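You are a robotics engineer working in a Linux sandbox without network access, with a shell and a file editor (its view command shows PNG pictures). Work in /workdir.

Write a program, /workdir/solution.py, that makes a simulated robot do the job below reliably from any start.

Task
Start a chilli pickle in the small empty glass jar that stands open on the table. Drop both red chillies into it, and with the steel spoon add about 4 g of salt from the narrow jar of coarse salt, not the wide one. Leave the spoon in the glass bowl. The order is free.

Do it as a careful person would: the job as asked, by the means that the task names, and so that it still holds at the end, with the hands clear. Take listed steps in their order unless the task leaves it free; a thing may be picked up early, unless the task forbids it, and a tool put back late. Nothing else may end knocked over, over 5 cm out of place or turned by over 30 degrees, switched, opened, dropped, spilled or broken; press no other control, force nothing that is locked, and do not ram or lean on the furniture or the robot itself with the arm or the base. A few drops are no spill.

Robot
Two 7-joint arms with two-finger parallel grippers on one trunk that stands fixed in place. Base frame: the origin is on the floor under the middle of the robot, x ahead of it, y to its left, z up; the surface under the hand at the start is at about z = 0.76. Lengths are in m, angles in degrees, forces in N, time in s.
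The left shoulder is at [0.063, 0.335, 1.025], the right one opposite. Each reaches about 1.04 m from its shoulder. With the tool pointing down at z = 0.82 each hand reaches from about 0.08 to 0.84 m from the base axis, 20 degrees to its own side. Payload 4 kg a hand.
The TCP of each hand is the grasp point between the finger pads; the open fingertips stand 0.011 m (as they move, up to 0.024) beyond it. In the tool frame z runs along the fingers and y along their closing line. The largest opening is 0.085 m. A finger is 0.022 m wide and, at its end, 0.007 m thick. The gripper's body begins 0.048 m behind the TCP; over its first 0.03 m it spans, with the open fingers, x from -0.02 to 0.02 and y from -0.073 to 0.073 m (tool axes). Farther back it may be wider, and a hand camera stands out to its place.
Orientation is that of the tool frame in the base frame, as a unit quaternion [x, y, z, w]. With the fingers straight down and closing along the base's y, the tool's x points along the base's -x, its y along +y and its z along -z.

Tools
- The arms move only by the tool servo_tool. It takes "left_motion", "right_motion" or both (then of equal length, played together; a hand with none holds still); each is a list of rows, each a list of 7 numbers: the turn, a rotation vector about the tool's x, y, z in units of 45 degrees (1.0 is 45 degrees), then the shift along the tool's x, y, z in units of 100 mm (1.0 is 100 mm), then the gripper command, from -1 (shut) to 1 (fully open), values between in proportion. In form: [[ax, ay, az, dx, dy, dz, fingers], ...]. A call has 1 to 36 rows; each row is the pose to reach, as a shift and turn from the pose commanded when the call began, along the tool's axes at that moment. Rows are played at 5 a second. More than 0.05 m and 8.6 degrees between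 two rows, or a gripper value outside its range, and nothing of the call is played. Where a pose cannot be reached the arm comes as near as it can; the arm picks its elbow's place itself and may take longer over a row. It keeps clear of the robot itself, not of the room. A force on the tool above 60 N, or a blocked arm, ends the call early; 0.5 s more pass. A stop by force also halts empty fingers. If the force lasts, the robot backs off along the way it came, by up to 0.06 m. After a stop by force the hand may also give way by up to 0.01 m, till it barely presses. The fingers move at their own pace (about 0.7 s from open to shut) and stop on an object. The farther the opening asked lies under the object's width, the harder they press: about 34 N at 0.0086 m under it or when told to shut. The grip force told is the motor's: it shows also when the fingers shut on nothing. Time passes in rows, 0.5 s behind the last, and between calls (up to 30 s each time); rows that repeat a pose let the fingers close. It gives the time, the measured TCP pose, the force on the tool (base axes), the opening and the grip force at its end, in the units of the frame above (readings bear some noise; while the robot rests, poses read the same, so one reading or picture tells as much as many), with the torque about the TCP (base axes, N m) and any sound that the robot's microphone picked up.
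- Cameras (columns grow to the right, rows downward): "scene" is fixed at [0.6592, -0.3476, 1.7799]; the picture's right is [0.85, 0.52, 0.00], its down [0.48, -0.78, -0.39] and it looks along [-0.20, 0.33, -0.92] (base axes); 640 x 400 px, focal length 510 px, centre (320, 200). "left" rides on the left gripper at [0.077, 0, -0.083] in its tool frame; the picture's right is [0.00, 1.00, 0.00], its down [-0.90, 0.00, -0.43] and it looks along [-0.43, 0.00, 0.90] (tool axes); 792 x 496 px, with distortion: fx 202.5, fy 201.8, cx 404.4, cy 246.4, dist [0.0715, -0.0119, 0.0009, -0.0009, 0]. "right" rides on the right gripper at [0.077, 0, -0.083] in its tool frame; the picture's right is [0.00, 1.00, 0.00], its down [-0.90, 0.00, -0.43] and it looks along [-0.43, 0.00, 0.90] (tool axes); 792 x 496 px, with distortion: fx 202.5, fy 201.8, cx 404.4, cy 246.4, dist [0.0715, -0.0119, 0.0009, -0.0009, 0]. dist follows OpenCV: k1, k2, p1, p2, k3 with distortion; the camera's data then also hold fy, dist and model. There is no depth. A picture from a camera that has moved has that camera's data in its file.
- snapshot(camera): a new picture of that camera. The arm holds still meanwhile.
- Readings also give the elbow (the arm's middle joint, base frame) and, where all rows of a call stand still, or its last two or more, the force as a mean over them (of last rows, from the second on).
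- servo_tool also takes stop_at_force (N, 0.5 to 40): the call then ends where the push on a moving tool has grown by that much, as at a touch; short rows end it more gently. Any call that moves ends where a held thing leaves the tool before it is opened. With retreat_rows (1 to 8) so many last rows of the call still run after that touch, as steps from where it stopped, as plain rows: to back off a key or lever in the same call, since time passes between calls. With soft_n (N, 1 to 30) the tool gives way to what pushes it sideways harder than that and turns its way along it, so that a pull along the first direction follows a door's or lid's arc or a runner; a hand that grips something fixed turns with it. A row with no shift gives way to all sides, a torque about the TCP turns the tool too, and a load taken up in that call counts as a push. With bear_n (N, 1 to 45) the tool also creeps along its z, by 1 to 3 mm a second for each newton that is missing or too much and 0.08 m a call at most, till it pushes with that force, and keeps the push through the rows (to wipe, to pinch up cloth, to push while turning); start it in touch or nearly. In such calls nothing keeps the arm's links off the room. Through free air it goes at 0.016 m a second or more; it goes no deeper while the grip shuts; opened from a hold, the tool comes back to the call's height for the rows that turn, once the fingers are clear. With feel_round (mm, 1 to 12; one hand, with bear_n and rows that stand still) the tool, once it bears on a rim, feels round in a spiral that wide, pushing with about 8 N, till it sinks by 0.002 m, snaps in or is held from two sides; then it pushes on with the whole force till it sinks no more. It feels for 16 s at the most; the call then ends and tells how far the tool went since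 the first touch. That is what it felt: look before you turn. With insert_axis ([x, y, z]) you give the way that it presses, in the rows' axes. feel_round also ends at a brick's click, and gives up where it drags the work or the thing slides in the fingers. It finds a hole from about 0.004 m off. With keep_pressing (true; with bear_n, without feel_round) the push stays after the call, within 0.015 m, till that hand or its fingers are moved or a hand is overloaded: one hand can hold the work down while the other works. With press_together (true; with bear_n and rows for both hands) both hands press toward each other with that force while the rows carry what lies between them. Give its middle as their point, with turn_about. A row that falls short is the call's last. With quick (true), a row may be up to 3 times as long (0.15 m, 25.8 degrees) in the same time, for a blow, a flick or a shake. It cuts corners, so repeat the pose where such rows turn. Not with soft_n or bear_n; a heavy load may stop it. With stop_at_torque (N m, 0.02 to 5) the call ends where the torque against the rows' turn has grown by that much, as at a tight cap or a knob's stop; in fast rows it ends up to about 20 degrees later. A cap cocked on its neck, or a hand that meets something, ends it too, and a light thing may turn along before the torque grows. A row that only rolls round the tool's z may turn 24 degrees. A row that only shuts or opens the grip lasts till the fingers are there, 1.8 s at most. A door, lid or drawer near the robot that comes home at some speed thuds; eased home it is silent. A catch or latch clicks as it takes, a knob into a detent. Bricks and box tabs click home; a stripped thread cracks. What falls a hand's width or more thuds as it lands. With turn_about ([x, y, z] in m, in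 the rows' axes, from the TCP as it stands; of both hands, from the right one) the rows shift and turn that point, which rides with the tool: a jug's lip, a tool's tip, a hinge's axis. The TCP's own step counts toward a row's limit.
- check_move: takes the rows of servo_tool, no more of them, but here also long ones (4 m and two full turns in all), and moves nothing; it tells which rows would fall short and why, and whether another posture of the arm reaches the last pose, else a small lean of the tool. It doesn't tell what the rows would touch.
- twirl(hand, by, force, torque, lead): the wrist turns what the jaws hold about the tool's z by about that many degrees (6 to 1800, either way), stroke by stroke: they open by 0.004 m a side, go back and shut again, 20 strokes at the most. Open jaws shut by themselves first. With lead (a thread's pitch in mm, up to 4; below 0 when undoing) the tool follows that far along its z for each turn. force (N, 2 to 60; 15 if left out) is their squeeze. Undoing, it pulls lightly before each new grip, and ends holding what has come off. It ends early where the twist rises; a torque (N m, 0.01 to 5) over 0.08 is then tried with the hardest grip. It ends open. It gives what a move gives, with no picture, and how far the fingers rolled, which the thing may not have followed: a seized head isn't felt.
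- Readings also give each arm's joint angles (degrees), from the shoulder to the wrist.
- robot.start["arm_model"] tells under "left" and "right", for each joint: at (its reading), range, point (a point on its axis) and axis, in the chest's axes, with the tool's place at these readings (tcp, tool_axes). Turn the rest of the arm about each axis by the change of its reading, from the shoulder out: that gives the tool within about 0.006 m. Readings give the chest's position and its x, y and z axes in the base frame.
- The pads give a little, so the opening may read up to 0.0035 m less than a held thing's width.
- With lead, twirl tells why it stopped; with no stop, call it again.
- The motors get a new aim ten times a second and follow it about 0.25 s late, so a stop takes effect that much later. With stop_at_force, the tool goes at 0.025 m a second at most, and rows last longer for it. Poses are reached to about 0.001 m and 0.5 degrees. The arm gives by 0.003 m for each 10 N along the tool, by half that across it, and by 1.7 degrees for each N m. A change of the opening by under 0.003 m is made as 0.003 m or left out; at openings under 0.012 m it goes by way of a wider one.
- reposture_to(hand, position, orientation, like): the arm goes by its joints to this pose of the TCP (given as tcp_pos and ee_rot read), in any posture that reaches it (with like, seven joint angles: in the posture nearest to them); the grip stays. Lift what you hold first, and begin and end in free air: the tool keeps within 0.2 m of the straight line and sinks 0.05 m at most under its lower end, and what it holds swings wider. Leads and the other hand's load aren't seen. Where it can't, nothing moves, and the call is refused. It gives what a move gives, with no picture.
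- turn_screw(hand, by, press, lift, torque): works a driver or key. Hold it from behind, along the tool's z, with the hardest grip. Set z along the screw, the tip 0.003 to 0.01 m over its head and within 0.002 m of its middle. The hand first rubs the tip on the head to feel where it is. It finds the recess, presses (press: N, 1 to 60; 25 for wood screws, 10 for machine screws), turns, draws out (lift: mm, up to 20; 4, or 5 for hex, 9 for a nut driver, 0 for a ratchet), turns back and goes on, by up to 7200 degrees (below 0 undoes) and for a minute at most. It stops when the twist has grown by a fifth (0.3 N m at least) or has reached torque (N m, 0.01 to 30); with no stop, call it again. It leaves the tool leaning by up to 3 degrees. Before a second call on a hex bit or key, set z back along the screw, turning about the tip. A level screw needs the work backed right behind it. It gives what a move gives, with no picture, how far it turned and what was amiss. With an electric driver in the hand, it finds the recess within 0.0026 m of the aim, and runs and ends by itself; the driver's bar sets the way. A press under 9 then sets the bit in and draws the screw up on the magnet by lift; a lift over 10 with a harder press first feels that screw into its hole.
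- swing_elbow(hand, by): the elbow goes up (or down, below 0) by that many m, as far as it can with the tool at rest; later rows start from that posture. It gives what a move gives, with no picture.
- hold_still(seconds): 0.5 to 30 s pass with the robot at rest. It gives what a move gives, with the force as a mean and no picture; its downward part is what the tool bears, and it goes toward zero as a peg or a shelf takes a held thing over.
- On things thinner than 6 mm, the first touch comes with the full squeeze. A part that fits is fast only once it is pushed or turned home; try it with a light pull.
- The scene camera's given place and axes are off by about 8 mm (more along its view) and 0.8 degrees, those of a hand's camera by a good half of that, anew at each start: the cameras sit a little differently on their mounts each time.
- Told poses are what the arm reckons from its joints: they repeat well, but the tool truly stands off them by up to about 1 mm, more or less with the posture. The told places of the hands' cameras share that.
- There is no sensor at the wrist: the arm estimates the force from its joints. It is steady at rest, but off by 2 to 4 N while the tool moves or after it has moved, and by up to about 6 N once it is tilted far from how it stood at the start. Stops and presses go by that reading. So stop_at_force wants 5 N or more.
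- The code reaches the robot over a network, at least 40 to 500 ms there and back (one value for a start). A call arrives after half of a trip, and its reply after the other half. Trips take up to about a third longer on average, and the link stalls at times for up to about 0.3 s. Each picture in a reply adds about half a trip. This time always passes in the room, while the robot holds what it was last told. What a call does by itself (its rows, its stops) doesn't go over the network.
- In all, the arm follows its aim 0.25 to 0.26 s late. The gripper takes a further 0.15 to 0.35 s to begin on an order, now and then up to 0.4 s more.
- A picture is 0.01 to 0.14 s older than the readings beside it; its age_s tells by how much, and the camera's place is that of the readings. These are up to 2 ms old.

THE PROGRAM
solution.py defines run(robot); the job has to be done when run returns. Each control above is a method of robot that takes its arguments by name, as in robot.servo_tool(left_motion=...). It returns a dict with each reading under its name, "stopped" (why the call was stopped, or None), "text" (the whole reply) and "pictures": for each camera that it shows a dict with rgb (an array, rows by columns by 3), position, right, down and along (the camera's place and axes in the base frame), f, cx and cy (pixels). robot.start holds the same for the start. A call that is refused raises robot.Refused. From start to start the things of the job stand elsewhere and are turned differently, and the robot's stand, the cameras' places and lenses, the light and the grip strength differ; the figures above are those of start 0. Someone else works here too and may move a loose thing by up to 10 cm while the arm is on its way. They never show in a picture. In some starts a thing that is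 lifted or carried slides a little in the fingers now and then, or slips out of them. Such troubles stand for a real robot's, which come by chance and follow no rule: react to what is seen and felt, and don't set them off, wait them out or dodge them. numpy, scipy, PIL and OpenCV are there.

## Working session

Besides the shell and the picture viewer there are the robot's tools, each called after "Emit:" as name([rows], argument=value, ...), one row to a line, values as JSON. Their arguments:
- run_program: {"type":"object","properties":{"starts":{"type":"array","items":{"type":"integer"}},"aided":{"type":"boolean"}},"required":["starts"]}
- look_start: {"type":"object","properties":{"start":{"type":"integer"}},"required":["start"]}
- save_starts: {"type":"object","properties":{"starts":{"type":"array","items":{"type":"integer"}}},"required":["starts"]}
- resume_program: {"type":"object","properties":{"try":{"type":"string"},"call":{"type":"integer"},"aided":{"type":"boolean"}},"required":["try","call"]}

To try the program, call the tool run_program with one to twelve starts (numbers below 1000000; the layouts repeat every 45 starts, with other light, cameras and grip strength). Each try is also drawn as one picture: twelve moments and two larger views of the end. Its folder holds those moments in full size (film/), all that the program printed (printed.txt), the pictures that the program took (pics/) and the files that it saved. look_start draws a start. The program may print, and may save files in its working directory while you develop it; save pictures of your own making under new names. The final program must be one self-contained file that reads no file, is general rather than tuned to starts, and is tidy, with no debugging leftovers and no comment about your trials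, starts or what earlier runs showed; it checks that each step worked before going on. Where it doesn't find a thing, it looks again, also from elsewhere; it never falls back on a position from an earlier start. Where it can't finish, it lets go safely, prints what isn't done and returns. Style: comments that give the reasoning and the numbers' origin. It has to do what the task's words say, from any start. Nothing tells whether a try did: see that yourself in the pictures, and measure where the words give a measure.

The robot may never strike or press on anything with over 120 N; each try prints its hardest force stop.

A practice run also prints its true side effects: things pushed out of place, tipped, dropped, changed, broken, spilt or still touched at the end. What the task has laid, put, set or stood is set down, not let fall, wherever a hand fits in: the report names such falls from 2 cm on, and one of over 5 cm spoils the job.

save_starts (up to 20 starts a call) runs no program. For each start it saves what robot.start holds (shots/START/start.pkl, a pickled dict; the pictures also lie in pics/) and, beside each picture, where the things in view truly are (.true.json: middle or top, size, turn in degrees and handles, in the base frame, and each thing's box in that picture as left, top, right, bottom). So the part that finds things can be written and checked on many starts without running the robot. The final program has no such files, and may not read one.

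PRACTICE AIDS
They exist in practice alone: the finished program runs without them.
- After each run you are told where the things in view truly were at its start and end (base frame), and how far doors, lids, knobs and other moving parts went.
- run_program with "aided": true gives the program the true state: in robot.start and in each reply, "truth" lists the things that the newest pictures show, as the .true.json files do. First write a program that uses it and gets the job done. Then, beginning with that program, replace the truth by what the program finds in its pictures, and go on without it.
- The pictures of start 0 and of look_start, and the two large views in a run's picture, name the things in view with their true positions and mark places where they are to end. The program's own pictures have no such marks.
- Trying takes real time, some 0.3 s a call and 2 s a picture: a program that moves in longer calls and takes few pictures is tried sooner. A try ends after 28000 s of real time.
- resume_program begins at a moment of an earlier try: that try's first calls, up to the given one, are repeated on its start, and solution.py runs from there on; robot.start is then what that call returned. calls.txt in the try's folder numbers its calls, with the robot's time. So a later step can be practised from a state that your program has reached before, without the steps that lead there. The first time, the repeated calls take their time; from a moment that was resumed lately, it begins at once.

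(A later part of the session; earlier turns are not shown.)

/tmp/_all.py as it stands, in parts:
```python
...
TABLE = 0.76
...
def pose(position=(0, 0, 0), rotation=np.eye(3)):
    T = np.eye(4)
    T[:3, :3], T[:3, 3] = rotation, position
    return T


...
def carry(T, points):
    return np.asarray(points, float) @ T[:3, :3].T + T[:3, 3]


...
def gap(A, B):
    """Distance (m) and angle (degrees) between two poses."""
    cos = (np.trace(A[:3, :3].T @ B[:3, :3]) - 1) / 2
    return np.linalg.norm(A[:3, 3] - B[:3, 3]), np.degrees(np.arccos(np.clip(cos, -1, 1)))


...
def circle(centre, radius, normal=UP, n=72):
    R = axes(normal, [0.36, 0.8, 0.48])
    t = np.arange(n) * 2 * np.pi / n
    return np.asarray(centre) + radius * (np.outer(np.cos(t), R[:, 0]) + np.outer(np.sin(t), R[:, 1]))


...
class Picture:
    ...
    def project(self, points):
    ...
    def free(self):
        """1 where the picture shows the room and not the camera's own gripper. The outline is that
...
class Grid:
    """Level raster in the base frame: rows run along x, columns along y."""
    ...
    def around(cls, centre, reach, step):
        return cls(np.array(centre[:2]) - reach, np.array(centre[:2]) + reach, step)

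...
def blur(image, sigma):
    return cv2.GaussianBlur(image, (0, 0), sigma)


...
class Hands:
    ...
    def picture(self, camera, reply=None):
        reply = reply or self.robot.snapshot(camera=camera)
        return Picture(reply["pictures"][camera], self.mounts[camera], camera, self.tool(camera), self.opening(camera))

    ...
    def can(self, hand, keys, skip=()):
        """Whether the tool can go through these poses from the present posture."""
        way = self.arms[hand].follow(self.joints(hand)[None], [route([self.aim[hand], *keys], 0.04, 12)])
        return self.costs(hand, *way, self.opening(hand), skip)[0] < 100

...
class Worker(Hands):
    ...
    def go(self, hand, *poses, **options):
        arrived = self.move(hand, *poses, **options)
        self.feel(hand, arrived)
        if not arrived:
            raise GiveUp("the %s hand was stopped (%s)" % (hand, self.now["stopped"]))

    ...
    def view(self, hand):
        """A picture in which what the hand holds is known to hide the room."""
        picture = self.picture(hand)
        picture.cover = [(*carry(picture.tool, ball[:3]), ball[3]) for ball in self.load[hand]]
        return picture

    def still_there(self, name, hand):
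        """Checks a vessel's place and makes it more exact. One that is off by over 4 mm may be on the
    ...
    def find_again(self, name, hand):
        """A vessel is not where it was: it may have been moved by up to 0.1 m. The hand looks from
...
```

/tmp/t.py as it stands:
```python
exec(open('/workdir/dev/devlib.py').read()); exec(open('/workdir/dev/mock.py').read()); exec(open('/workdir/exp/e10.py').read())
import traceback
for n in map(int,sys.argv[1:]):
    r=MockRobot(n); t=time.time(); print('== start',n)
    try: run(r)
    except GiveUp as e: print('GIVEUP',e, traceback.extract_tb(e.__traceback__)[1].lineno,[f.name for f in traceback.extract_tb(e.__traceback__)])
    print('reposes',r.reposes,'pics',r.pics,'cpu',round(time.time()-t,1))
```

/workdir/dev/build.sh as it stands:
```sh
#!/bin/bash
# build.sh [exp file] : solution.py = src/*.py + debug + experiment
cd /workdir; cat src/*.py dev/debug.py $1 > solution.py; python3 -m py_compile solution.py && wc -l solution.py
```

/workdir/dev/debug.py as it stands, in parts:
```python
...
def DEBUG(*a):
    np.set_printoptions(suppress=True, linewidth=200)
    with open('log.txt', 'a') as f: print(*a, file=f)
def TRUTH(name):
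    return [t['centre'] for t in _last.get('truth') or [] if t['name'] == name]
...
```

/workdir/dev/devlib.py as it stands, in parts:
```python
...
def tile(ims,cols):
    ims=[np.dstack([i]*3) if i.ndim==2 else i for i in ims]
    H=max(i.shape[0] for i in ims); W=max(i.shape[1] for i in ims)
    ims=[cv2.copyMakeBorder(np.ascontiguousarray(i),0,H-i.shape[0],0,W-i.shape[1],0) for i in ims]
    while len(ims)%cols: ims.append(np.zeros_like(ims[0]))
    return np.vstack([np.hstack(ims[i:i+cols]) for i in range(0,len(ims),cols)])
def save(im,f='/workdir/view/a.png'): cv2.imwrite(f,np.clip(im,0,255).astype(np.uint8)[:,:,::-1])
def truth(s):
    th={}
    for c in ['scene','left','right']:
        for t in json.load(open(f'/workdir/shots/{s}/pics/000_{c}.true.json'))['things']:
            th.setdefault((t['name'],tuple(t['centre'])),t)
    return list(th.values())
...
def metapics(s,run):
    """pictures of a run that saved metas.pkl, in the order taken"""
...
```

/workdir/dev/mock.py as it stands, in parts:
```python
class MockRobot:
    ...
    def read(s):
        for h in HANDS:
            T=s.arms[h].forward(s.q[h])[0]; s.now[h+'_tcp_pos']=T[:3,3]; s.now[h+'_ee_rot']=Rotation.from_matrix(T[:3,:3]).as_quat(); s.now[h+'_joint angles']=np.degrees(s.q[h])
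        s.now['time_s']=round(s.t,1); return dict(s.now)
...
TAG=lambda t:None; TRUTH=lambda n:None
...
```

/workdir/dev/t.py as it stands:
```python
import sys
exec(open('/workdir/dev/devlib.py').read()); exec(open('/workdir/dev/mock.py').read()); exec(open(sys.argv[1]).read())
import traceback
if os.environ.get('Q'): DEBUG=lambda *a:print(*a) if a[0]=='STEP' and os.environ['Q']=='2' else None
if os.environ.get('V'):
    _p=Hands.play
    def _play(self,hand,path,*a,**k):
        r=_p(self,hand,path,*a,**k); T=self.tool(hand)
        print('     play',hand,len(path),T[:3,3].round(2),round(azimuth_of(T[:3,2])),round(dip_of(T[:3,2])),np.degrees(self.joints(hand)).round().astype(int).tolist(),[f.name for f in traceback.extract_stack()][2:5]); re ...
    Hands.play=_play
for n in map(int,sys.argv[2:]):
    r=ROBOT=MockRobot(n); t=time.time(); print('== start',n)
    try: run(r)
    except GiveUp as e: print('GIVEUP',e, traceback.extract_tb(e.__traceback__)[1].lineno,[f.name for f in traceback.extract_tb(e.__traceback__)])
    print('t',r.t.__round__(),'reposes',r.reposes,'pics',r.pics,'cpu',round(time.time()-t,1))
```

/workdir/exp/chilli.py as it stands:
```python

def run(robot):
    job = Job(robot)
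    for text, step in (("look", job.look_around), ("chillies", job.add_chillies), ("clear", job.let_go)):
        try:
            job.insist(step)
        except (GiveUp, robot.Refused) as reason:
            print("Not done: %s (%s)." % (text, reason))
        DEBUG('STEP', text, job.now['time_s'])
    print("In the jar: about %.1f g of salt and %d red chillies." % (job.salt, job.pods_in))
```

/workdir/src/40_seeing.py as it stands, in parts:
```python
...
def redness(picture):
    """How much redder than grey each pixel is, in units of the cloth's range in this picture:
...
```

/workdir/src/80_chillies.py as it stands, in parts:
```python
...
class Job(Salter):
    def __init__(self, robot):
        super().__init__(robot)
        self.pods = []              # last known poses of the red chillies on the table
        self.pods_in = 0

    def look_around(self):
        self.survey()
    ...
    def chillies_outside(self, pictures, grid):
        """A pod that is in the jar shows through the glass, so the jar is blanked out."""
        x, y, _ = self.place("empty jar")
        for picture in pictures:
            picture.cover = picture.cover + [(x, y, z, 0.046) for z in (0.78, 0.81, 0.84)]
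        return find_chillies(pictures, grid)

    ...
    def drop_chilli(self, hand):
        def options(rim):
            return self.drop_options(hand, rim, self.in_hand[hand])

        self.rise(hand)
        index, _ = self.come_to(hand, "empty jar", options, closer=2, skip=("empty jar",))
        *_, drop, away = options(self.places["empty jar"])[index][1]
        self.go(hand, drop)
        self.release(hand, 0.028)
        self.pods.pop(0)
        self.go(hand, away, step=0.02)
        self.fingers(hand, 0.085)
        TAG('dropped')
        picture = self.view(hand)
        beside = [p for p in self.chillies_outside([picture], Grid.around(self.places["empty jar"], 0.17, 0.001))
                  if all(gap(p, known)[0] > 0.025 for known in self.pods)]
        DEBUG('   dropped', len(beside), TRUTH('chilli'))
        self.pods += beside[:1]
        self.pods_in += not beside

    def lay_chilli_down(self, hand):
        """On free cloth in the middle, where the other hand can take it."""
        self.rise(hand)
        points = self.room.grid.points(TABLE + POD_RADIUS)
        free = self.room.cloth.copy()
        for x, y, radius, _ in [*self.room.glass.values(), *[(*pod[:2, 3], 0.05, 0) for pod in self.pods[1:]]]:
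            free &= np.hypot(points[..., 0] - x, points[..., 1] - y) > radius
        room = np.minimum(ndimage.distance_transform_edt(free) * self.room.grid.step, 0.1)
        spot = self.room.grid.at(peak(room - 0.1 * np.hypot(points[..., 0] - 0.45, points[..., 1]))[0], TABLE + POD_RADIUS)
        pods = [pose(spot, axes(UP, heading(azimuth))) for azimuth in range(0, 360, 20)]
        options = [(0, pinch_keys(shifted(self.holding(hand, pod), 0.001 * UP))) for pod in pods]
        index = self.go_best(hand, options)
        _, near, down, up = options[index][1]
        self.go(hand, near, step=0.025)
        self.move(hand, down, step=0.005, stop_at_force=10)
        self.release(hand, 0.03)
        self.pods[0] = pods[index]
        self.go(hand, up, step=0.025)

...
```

View /workdir/view/a.png

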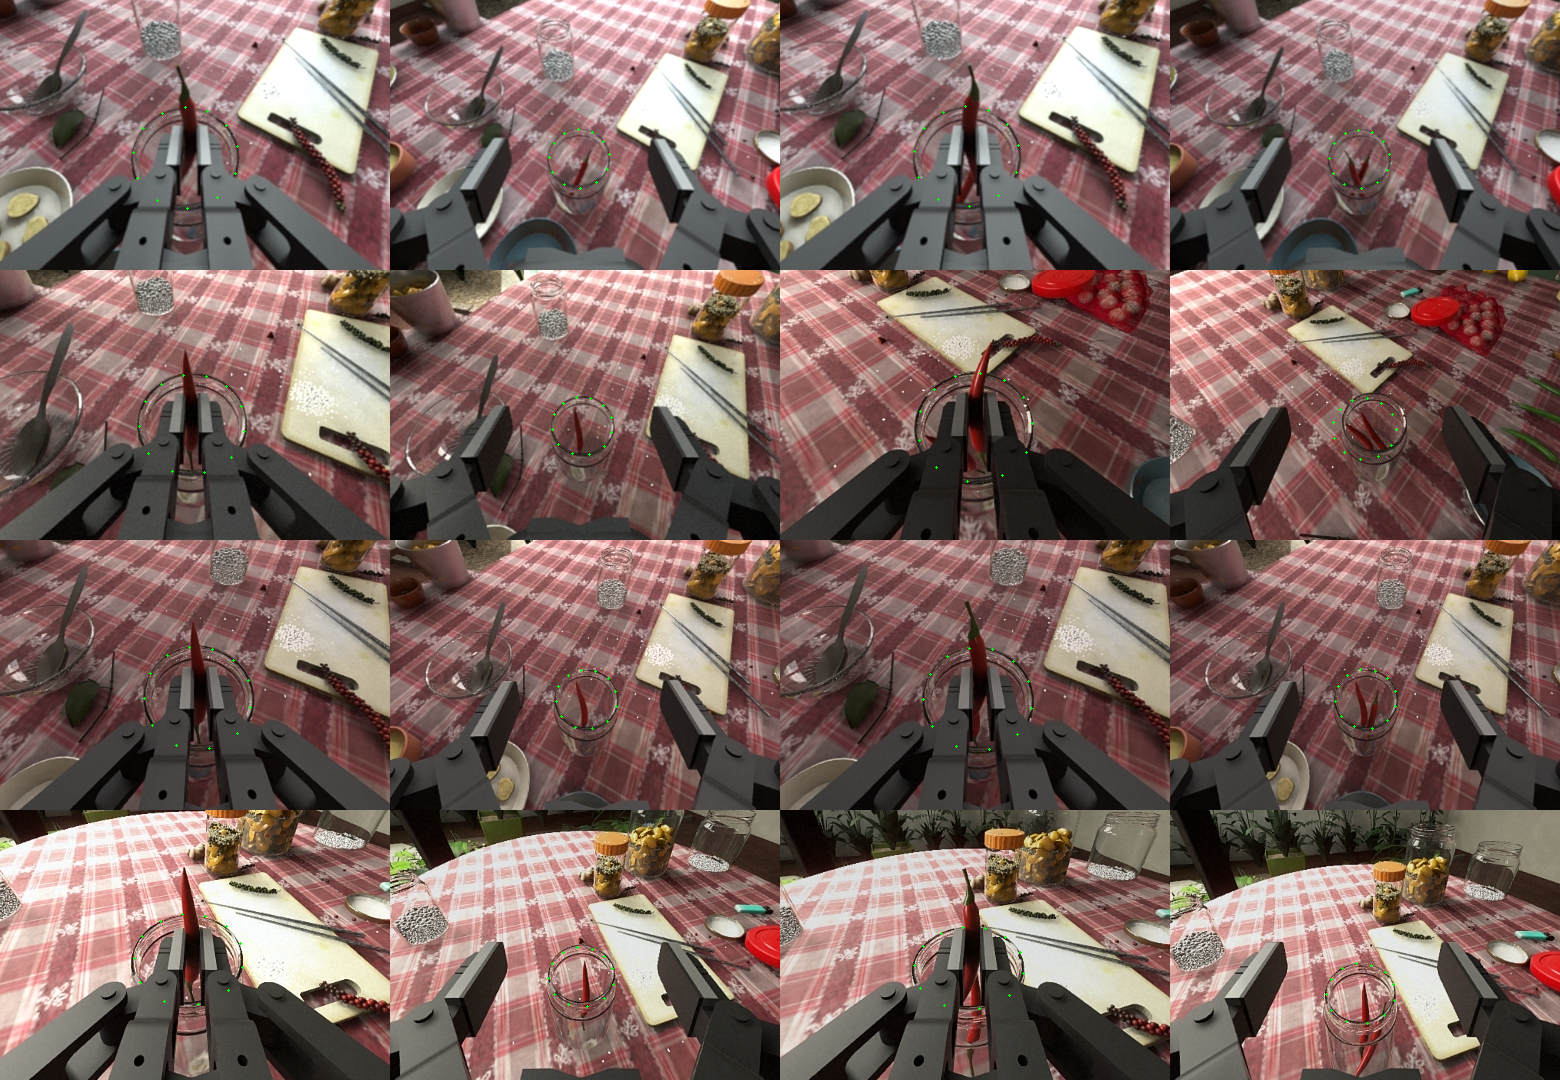

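```bash
cd /workdir && cat >> src/40_seeing.py <<'E'


def red_in_jar(picture, rim):
    """Area (square m) of chilli red within the jar's outline."""
    outline = np.vstack([circle([*rim[:2], z], 0.036, n=24) for z in (TABLE, rim[2])])
    within = cv2.fillConvexPoly(np.zeros(picture.rgb.shape[:2], np.uint8), cv2.convexHull(np.int32(picture.project(outline))), 1)
    pixel = np.linalg.norm(outline.mean(0) - picture.eye) / picture.focal[0]
    return float(np.sum(within * picture.free() * (blur(redness(picture), 0.6) > 1.55)) * pixel ** 2)
E
cat > /tmp/a.py <<'E'
exec(open('/workdir/dev/devlib.py').read())
ims=[]
for s in (0,2,10,18):
    P=metapics(s,'014')
    for k,p in enumerate(P):
        if p.tag=='dropped':
            for q in (P[k-2],p):
                q.cover=[(*carry(q.tool,b[:3]),b[3]) for b in q.m['load'][q.name]]
                print(s,q.tag,round(1e6*red_in_jar(q,q.m['places']['empty jar'])),end=' | ')
            print()
E
python3 /tmp/a.py
```

```text
0  0 | 0 dropped 270 | 
0  0 | 0 dropped 490 | 
2  0 | 2 dropped 437 | 
2  0 | 2 dropped 800 | 
10  0 | 10 dropped 414 | 
10  343 | 10 dropped 700 | 
18  27 | 18 dropped 521 | 
18  27 | 18 dropped 479 | 
```

```bash
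cd /workdir && python3 - <<'E'
s=open('src/80_chillies.py').read()
a=s.index("        TAG('dropped')"); b=s.index("    def lay_chilli_down")
s=s[:a]+'''        self.pods_in += self.chilli_went_in(hand)

    def chilli_went_in(self, hand):
        """More red shows in the jar (a pod adds 200 square mm or more), and no pod lies beside it.
        One pod can hide the other, so the hand looks from up to three places."""
        start = self.aim[hand]
        for aside in (0, 0.05, -0.05):
            spot = start @ pose((0, aside, 0))
            if aside and self.can(hand, [spot]):
                self.go(hand, spot)
            TAG('dropped')
            picture = self.still_there("empty jar", hand)
            if not picture:
                self.find_again("empty jar", hand)
                picture = self.view(hand)
            red = red_in_jar(picture, self.places["empty jar"])
            beside = [pod for pod in self.chillies_outside([picture], Grid.around(self.places["empty jar"], 0.17, 0.001))
                      if all(gap(pod, known)[0] > 0.025 for known in self.pods)]
            DEBUG('   dropped', len(beside), round(red * 1e6), TRUTH('chilli'))
            self.pods += beside[:1]
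            if beside or red > self.red + 0.00012:
                break
        self.red = max(self.red, red)
        return not beside and self.red > 0.00012

'''+s[b:]
s=s.replace('''        self.pods_in = 0
''','''        self.pods_in = 0
        self.red = 0.0              # area of red that has shown in the jar
''')
open('src/80_chillies.py','w').write(s)
s=open('dev/mock.py').read()
s+="def red_in_jar(p,r): ROBOT.red=getattr(ROBOT,'red',0)+0.0003; return ROBOT.red\n"
open('dev/mock.py','w').write(s)
E
cat > /tmp/a.py <<'E'
exec(open('/workdir/dev/devlib.py').read())
for s in (16,25,18):
    print(s)
    for t in truth(s):
        if t['name'] in ('chilli','spoon','salt jar','empty jar','glass bowl'):
            c=np.array(t['centre']); print('  ',t['name'],c,t['yaw'],'L %.2f R %.2f'%(np.linalg.norm(c-[.063,.335,1.025]),np.linalg.norm(c-[.063,-.335,1.025])), t.get('size'))
save(tile([cv2.imread(f'/workdir/shots/{s}/pics/000_{c}.png')[:,:,::-1] for s in (16,25) for c in ('scene','right')],2))
E
python3 /tmp/a.py
```

```text
16
   chilli [ 0.981 -0.609  0.763] 102.0 L 1.34 R 0.99 [0.02, 0.094, 0.01]
   empty jar [ 0.999 -0.22   0.819] 1.0 L 1.11 R 0.97 [0.08, 0.08, 0.118]
   chilli [ 1.193 -0.643  0.764] 99.0 L 1.52 R 1.20 [0.02, 0.094, 0.01]
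   spoon [ 0.84  -0.217  0.8  ] 103.0 L 0.98 R 0.82 [0.168, 0.037, 0.014]
   salt jar [0.982 0.174 0.821] 164.0 L 0.96 R 1.07 [0.076, 0.076, 0.123]
   glass bowl [ 0.842 -0.262  0.787] 0.0 L 1.01 R 0.82 [0.129, 0.127, 0.053]
25
   chilli [ 1.16  -0.54   0.763] 140.0 L 1.43 R 1.15 [0.02, 0.094, 0.01]
   empty jar [ 0.992 -0.015  0.819] -85.0 L 1.01 R 1.00 [0.08, 0.08, 0.118]
   chilli [ 1.377 -0.496  0.764] -66.0 L 1.58 R 1.35 [0.02, 0.094, 0.01]
   spoon [ 0.84  -0.117  0.8  ] 103.0 L 0.93 R 0.84 [0.168, 0.037, 0.014]
   salt jar [0.87  0.256 0.821] 0.0 L 0.84 R 1.02 [0.076, 0.076, 0.123]
   glass bowl [ 0.842 -0.162  0.787] 0.0 L 0.95 R 0.83 [0.129, 0.127, 0.053]
18
   chilli [ 0.618 -0.205  0.763] -62.0 L 0.82 R 0.63 [0.02, 0.094, 0.01]
   empty jar [0.996 0.13  0.819] -10.0 L 0.98 R 1.06 [0.08, 0.08, 0.118]
   chilli [ 0.835 -0.459  0.764] 97.0 L 1.14 R 0.82 [0.02, 0.094, 0.01]
   spoon [0.794 0.172 0.8  ] 58.0 L 0.78 R 0.92 [0.168, 0.037, 0.014]
   salt jar [1.008 0.481 0.821] 98.0 L 0.98 R 1.27 [0.076, 0.076, 0.123]
   glass bowl [0.764 0.139 0.787] -45.0 L 0.77 R 0.88 [0.129, 0.127, 0.053]
```

View /workdir/view/a.png

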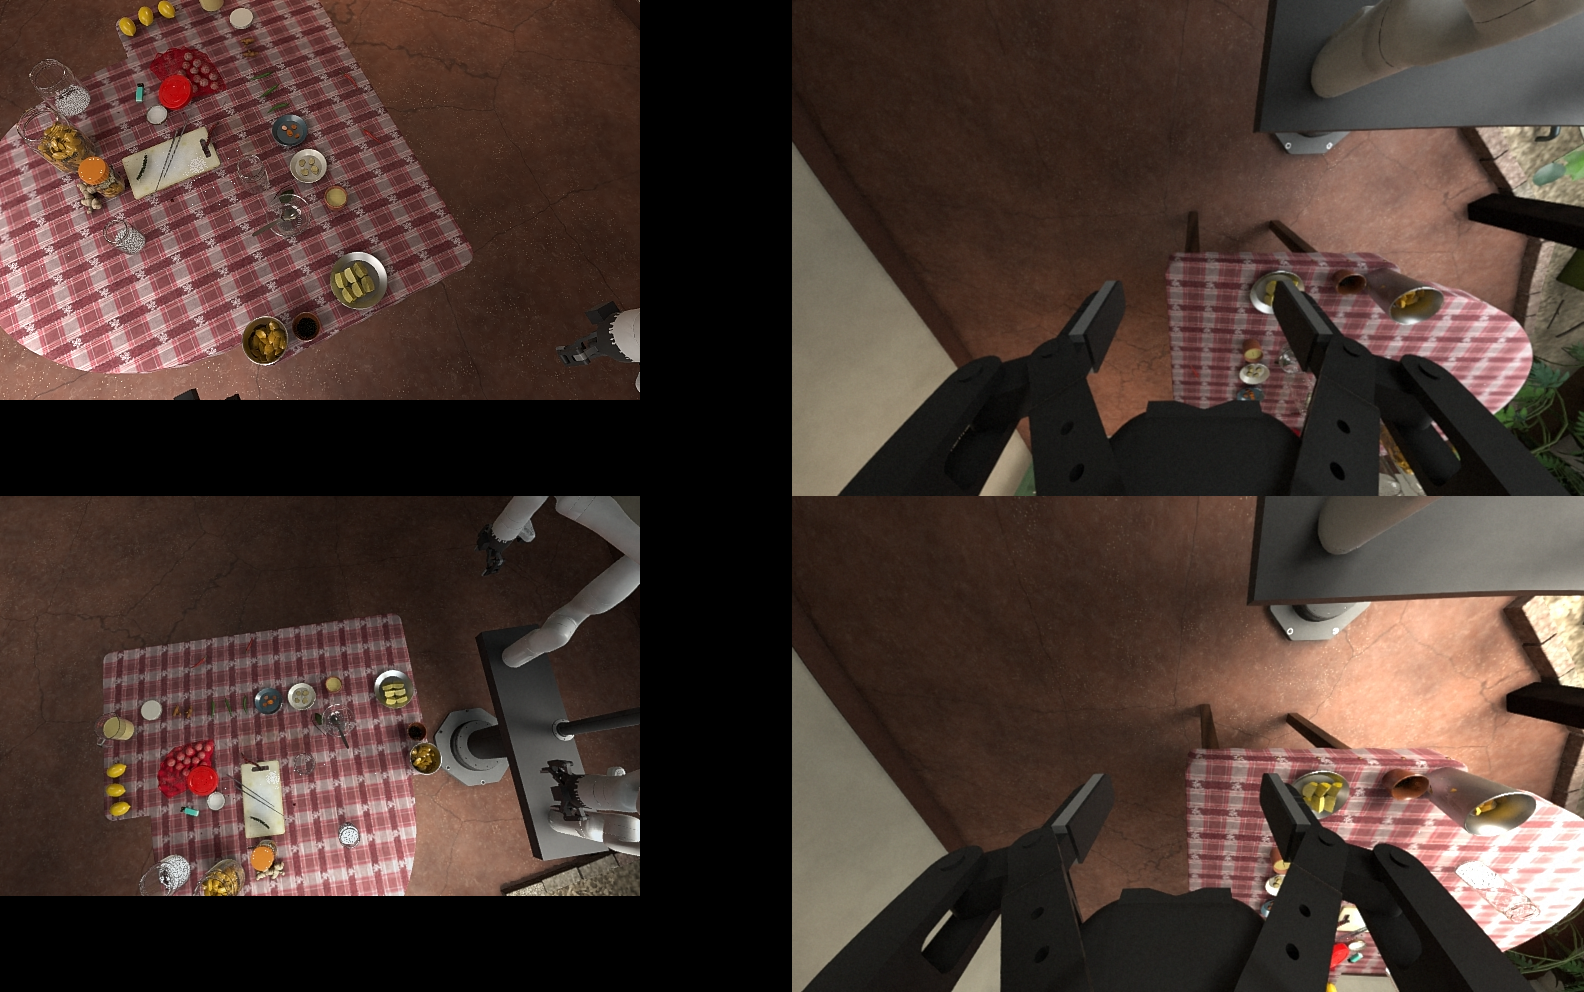

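```bash
cd /workdir; dev/build.sh exp/none.py; Q=1 python3 dev/t.py exp/none.py 8 11
```

```text
1834 solution.py
== start 8
In the jar: about 4.0 g of salt and 2 red chillies.
t 237 reposes 0 pics 38 cpu 4.9
== start 11
In the jar: about 4.0 g of salt and 2 red chillies.
t 230 reposes 0 pics 38 cpu 4.2
```

Emit:
run_program(starts=[8,5,11,12], aided=true)

```text
start 8: the program ran to its end; ended at 243 s after 137 calls; force stops 0; side effects: none; picture: runs/015_start8/film.png
truly, at the start (base frame, m): chilli middle [0.41, 0.039, 0.763], turned -6.0 degrees; empty jar middle [0.635, -0.004, 0.819], turned 68.0 degrees; chilli middle [0.411, -0.291, 0.764], turned -23.0 degrees; spoon middle [0.683, 0.21, 0.8], turned 13.0 degrees; salt jar middle [0.796, 0.047, 0.821], turned -34.0 degrees; glass bowl middle [0.638, 0.208, 0.787], turned -90.0 degrees; candle middle [0.49, 0.215, 0.782], turned -90.0 degrees; ginger slice middle [0.504, 0.098, 0.773], turned -170.0 degrees; ginger slice middle [0.502, 0.098, 0.768], turned -90.0 degrees; ginger slice middle [0.499, 0.069, 0.768], turned -20.0 degrees; white saucer middle [0.515, 0.08, 0.769], turned -90.0 degrees; ginger slice middle [0.533, 0.09, 0.768], turned 120.0 degrees; ginger slice middle [0.527, 0.059, 0.767], turned 50.0 degrees; turmeric slice middle [0.497, -0.064, 0.767], turned 50.0 degrees; chilli middle [0.509, -0.153, 0.764], turned -90.0 degrees; turmeric slice middle [0.519, -0.047, 0.773], turned -170.0 degrees
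truly, at the end (base frame, m): chilli middle [0.41, 0.039, 0.763], turned -6.0 degrees; empty jar middle [0.635, -0.004, 0.819], turned 68.0 degrees; chilli middle [0.376, -0.106, 0.764], turned -159.0 degrees; spoon middle [0.607, 0.18, 0.799], turned -136.0 degrees; salt jar middle [0.78, 0.104, 0.821], turned 10.0 degrees; glass bowl middle [0.638, 0.208, 0.787], turned -90.0 degrees; lemon wedge middle [0.521, 0.432, 0.77], turned -85.0 degrees; chilli middle [0.508, -0.285, 0.763], turned -89.0 degrees; lemon wedge middle [0.552, 0.431, 0.771], turned -88.0 degrees; candle middle [0.49, 0.215, 0.782], turned -90.0 degrees; chilli middle [0.509, -0.223, 0.763], turned -95.0 degrees; garlic bulb middle [0.666, -0.315, 0.771], turned 35.0 degrees; lemon wedge middle [0.582, 0.432, 0.77], turned -100.0 degrees; garlic bulb middle [0.656, -0.349, 0.772], turned -127.0 degrees; turmeric root middle [0.51, -0.384, 0.768], turned -90.0 degrees; steel plate middle [0.54, 0.455, 0.77], turned -90.0 degrees
the spoon slipped out of the left hand
Not done: add the salt (the right hand has no clear way to the place).
Not done: drop both red chillies in (the right hand has no clear way to the place).
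In the jar: about 0.0 g of salt and 0 red chillies.

start 5: the program ran to its end; ended at 336 s after 193 calls; force stops 0; side effects: chilli is still touched; picture: runs/015_start5/film.png
truly, at the start (base frame, m): chilli middle [0.331, -0.124, 0.763], turned -177.0 degrees; empty jar middle [0.87, -0.073, 0.819], turned 153.0 degrees; chilli middle [0.391, -0.39, 0.764], turned -154.0 degrees; spoon middle [0.733, 0.11, 0.8], turned 13.0 degrees; salt jar middle [0.818, 0.228, 0.821], turned 152.0 degrees; glass bowl middle [0.688, 0.108, 0.787], turned -90.0 degrees; candle middle [0.54, 0.115, 0.782], turned -90.0 degrees; ginger slice middle [0.554, -0.002, 0.773], turned -170.0 degrees; ginger slice middle [0.552, -0.002, 0.768], turned -90.0 degrees; lemon wedge middle [0.571, 0.332, 0.77], turned -85.0 degrees; ginger slice middle [0.549, -0.031, 0.768], turned -20.0 degrees; white saucer middle [0.565, -0.02, 0.769], turned -90.0 degrees; ginger slice middle [0.583, -0.01, 0.768], turned 120.0 degrees; lemon wedge middle [0.602, 0.331, 0.771], turned -88.0 degrees; ginger slice middle [0.577, -0.041, 0.767], turned 50.0 degrees; lemon wedge middle [0.572, 0.377, 0.77], turned -98.0 degrees
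truly, at the end (base frame, m): chilli middle [0.809, -0.11, 0.943], turned -91.0 degrees; empty jar middle [0.822, -0.111, 0.819], turned 141.0 degrees; chilli middle [0.829, -0.111, 0.793], turned -137.0 degrees; spoon middle [0.655, 0.084, 0.799], turned -144.0 degrees; salt jar middle [0.816, 0.227, 0.821], turned 160.0 degrees; glass bowl middle [0.688, 0.108, 0.787], turned -90.0 degrees; red pepper spike middle [0.794, -0.253, 0.77], turned -90.0 degrees; chopping board middle [0.936, -0.225, 0.764], turned -90.0 degrees; turmeric end middle [0.978, -0.105, 0.765], turned -90.0 degrees; chopstick middle [0.901, -0.268, 0.77], turned -130.0 degrees; chopstick middle [0.943, -0.238, 0.77], turned -127.0 degrees; leafy twig middle [0.684, 0.032, 0.766], turned -90.0 degrees; lemon wedge middle [0.571, 0.332, 0.77], turned -85.0 degrees; lemon wedge middle [0.572, 0.377, 0.77], turned -98.0 degrees; lemon wedge middle [0.602, 0.331, 0.771], turned -88.0 degrees; lemon wedge middle [0.603, 0.38, 0.771], turned -91.0 degrees
the spoon slipped out of the right hand
the spoon slipped out of the right hand
the spoon slipped out of the right hand
Not done: drop both red chillies in (the right hand was stopped (None)).
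Not done: clear the hands (the right hand was stopped (None)).
In the jar: about 4.3 g of salt and 1 red chillies.

start 11: the program ran to its end; ended at 135 s after 69 calls; force stops 0; side effects: salt jar was pushed out of place; salt jar is still touched; spoon is still touched; picture: runs/015_start11/film.png
truly, at the start (base frame, m): chilli middle [0.38, -0.229, 0.763], turned -30.0 degrees; empty jar middle [0.69, -0.06, 0.819], turned -105.0 degrees; chilli middle [0.388, 0.024, 0.764], turned 133.0 degrees; spoon middle [0.733, 0.16, 0.8], turned 13.0 degrees; salt jar middle [0.921, 0.044, 0.821], turned 61.0 degrees; glass bowl middle [0.688, 0.158, 0.787], turned -90.0 degrees; chilli middle [0.559, -0.203, 0.764], turned -90.0 degrees; turmeric slice middle [0.547, -0.114, 0.767], turned 50.0 degrees; turmeric slice middle [0.569, -0.097, 0.773], turned -170.0 degrees; chilli middle [0.559, -0.273, 0.763], turned -95.0 degrees; turmeric slice middle [0.576, -0.122, 0.769], turned -20.0 degrees; turmeric slice middle [0.552, -0.08, 0.768], turned 120.0 degrees; blue saucer middle [0.565, -0.105, 0.769], turned -90.0 degrees; turmeric slice middle [0.567, -0.1, 0.768], turned -90.0 degrees; chilli middle [0.558, -0.335, 0.763], turned -89.0 degrees
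truly, at the end (base frame, m): empty jar middle [0.69, -0.06, 0.819], turned -105.0 degrees; chilli middle [0.388, 0.024, 0.764], turned 133.0 degrees; spoon middle [0.649, 0.104, 1.013], turned -129.0 degrees; salt jar middle [0.889, 0.046, 0.868], turned 67.0 degrees; glass bowl middle [0.689, 0.158, 0.787], turned -90.0 degrees; turmeric end middle [0.978, -0.055, 0.765], turned -90.0 degrees; leafy twig middle [0.684, 0.082, 0.766], turned -90.0 degrees; white saucer middle [0.565, 0.03, 0.769], turned -90.0 degrees; candle middle [0.54, 0.165, 0.782], turned -90.0 degrees; chopping board middle [0.937, -0.173, 0.764], turned -92.0 degrees; chopstick middle [0.943, -0.186, 0.77], turned -128.0 degrees; blue saucer middle [0.565, -0.105, 0.769], turned -90.0 degrees; red pepper spike middle [0.795, -0.2, 0.77], turned -90.0 degrees; green pepper spike middle [1.022, -0.19, 0.774], turned -90.0 degrees; chopstick middle [0.9, -0.215, 0.77], turned -131.0 degrees; orange lid middle [1.122, -0.173, 0.889], turned -104.0 degrees
Not done: put the salt jar back (the left hand was stopped (None)).
the spoon slipped out of the right hand
Not done: leave the spoon in the glass bowl (the left hand was stopped (None)).
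Not done: drop both red chillies in (the right hand was stopped (None)).
Not done: clear the hands (the left hand was stopped (None)).
In the jar: about 4.6 g of salt and 0 red chillies.

start 12: the program ran to its end; ended at 228 s after 131 calls; force stops 0; side effects: spilled 7 ml or g; salt jar was dropped, not set down; something was spilt; picture: runs/015_start12/film.png
truly, at the start (base frame, m): chilli middle [0.284, 0.072, 0.763], turned -38.0 degrees; empty jar middle [0.661, -0.008, 0.819], turned 75.0 degrees; chilli middle [0.293, -0.211, 0.764], turned -125.0 degrees; spoon middle [0.683, 0.16, 0.8], turned 13.0 degrees; salt jar middle [1.007, 0.266, 0.821], turned 30.0 degrees; glass bowl middle [0.638, 0.158, 0.787], turned -90.0 degrees; candle middle [0.49, 0.165, 0.782], turned -90.0 degrees; ginger slice middle [0.504, 0.047, 0.773], turned -170.0 degrees; lemon wedge middle [0.521, 0.381, 0.77], turned -85.0 degrees; ginger slice middle [0.502, 0.048, 0.768], turned -90.0 degrees; lemon wedge middle [0.552, 0.381, 0.771], turned -88.0 degrees; ginger slice middle [0.533, 0.04, 0.768], turned 120.0 degrees; turmeric slice middle [0.497, -0.114, 0.767], turned 50.0 degrees; ginger slice middle [0.499, 0.019, 0.768], turned -20.0 degrees; white saucer middle [0.515, 0.03, 0.769], turned -90.0 degrees; turmeric slice middle [0.519, -0.097, 0.773], turned -170.0 degrees
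truly, at the end (base frame, m): empty jar middle [0.652, 0.049, 0.819], turned 98.0 degrees; spoon middle [0.607, 0.131, 0.799], turned -139.0 degrees; salt jar middle [0.926, 0.256, 0.821], turned 30.0 degrees; glass bowl middle [0.638, 0.158, 0.787], turned -90.0 degrees; lemon wedge middle [0.521, 0.381, 0.77], turned -85.0 degrees; lemon wedge middle [0.552, 0.381, 0.771], turned -88.0 degrees; lemon wedge middle [0.582, 0.381, 0.77], turned -100.0 degrees; chilli middle [0.509, -0.273, 0.763], turned -95.0 degrees; lemon wedge middle [0.522, 0.427, 0.77], turned -98.0 degrees; lemon wedge middle [0.553, 0.43, 0.771], turned -91.0 degrees; steel plate middle [0.54, 0.405, 0.77], turned -90.0 degrees; chilli middle [0.508, -0.335, 0.763], turned -89.0 degrees; lemon wedge middle [0.581, 0.43, 0.77], turned -83.0 degrees; chilli middle [0.509, -0.203, 0.764], turned -90.0 degrees; candle middle [0.49, 0.165, 0.782], turned -90.0 degrees; turmeric root middle [0.509, -0.434, 0.768], turned -90.0 degrees
the spoon slipped out of the right hand
Not done: put the salt jar back (the left hand was stopped (None)).
Not done: leave the spoon in the glass bowl (the left hand did not get through).
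In the jar: about 4.6 g of salt and 2 red chillies.
```

```bash
cd /workdir; grep -v "cand\|pic " runs/015_start11/log.txt | cut -c1-200; tail -32 runs/015_start11/calls.txt | cut -c1-200
```

```text
salt jar [0.9213 0.044  0.8835] 0.47
glass bowl [0.6891 0.1579 0.8114] 0.46
empty jar [ 0.691  -0.0601  0.878 ] 0.57
   spoon [ 6.5891  7.013   0.0574 23.8202  0.0003] 0.56
STEP look over the table 15.8
   check glass bowl [0.6893 0.1588 0.8114] [0.0002 0.0009 0.    ] 0.61 [[0.688, 0.158, 0.787]]
   spoon [ 6.4807  5.6619  0.0609 24.6167 -0.0008] 0.42
   grasp left spoon 0.0132 28.3 [-0.4, 0.0, -0.6] 34.0
   check glass bowl [0.6894 0.1588 0.8114] [ 0.     -0.0001  0.    ] 0.54 [[0.689, 0.158, 0.787]]
   spoon [211.0855   6.6257   0.0556  21.6543   0.0003] 0.37
   grasp right spoon 0.0132 29.2 [-0.1, -2.0, 2.7] 55.0
   held spoon False [ 0.0022 -0.0002 -0.0178 -4.1841 -0.121 ] 0.36 [-0.0141  0.0002  0.1495]
   check salt jar [0.9207 0.0437 0.8835] [-0.0006 -0.0003  0.    ] 0.45 [[0.921, 0.044, 0.821]]
   check salt jar [0.9214 0.0435 0.8835] [ 0.0006 -0.0002  0.    ] 0.39 [[0.921, 0.044, 0.821]]
   grasp left salt jar 0.0756 28.6 [-1.2, 2.0, -0.8] 68.9
   held jar [ 0.069   0.0001 -0.0253 20.5277] 0.57 [0.57, 0.57, 0.45, 0.5, 0.23, 0.23, 0.19]
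   camera in jar frame [-0.0513  0.0001  0.0277]
   stations [0.2 0.2 0.2 0.7 0.7 1.4] [0.69 0.02 1.03] -7
   held jar [ 0.0688 -0.     -0.0247 20.5789] 0.62 [0.62, 0.62, 0.62, 0.55, 0.62, 0.54, 0.36]
   camera in jar frame [-0.0517 -0.      0.0282]
   held spoon False [ 0.0043 -0.     -0.0189 -7.6549  0.1447] 0.35 [-0.022  -0.0004  0.1471]
   held spoon True [ 0.0037  0.0001 -0.0234 -7.8902 -0.0331] 0.43 [-0.0233  0.0002  0.1424]
   LOAD False 0.0 83.1
   held spoon True [ 0.0036  0.0001 -0.025  -9.3732 -0.2391] 0.39 [-0.0277  0.0008  0.1401]
   LOAD True 2.93 88.6
   scooped 0.0721 heap 0.0662
   check empty jar [ 0.6902 -0.0614  0.878 ] [-0.0008 -0.0012  0.    ] 0.37 [[0.69, -0.06, 0.819]]
   check empty jar [ 0.6897 -0.0575  0.878 ] [-0.0005  0.0038  0.    ] 0.4 [[0.69, -0.06, 0.819]]
   held spoon False [ 0.004  -0.0001 -0.0233 -8.5997  0.3806] 0.13 [-0.0251 -0.0012  0.1422]
   top view [ 0.6875 -0.0598  0.878 ] 0.72 [[0.69, -0.06, 0.819]]
   SALT load 2.93 counted 4.935099397069487 total 4.56 102.6
STEP add the salt 102.6
   elbow left [-0.019 -0.076  0.02 ] [  7.  60. -12.  63.  55. -15. -39.] (np.float64(0.0008024961101969149), np.float64(0.16216981538782832)) 115.5
   held jar [ 0.0687 -0.0001 -0.0252 20.5721] 0.58 [0.58, 0.58, 0.58, 0.58, 0.52, 0.24, 0.15]
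STEP put the salt jar back 120.4
   held spoon False [ 0.0057 -0.     -0.0218 -9.7786  0.1581] 0.26 [-0.0268 -0.0005  0.1431]
SLIP the spoon slipped out of the right hand 126.2 None [array([0.917, 0.043, 0.822]), array([0.629, 0.071, 0.925])]
STEP leave the spoon in the glass bowl 129.8
   pinch plans [(np.float64(30.0), 'left'), (np.float64(8.6), 'right')]
STEP drop both red chillies in 131.0
STEP clear the hands 135.0
38 80.0 s snapshot
39 81.0 s servo_tool
40 83.1 s servo_tool
41 83.2 s snapshot
42 88.6 s servo_tool
43 88.8 s snapshot
44 91.0 s servo_tool
45 93.0 s servo_tool
46 93.1 s snapshot
47 94.5 s servo_tool
48 94.6 s snapshot
49 100.4 s servo_tool
50 102.6 s servo_tool
51 102.8 s snapshot
52 103.8 s servo_tool
53 104.8 s servo_tool
54 107.5 s servo_tool
55 111.3 s servo_tool
56 113.5 s servo_tool
57 115.5 s swing_elbow
58 115.7 s snapshot
59 117.5 s servo_tool
60 118.8 s servo_tool
61 120.4 s hold_still
62 120.6 s snapshot
63 124.7 s reposture_to
64 126.2 s servo_tool
65 128.1 s servo_tool
66 129.8 s hold_still
67 131.0 s servo_tool
68 133.4 s servo_tool
69 135.0 s hold_still
```

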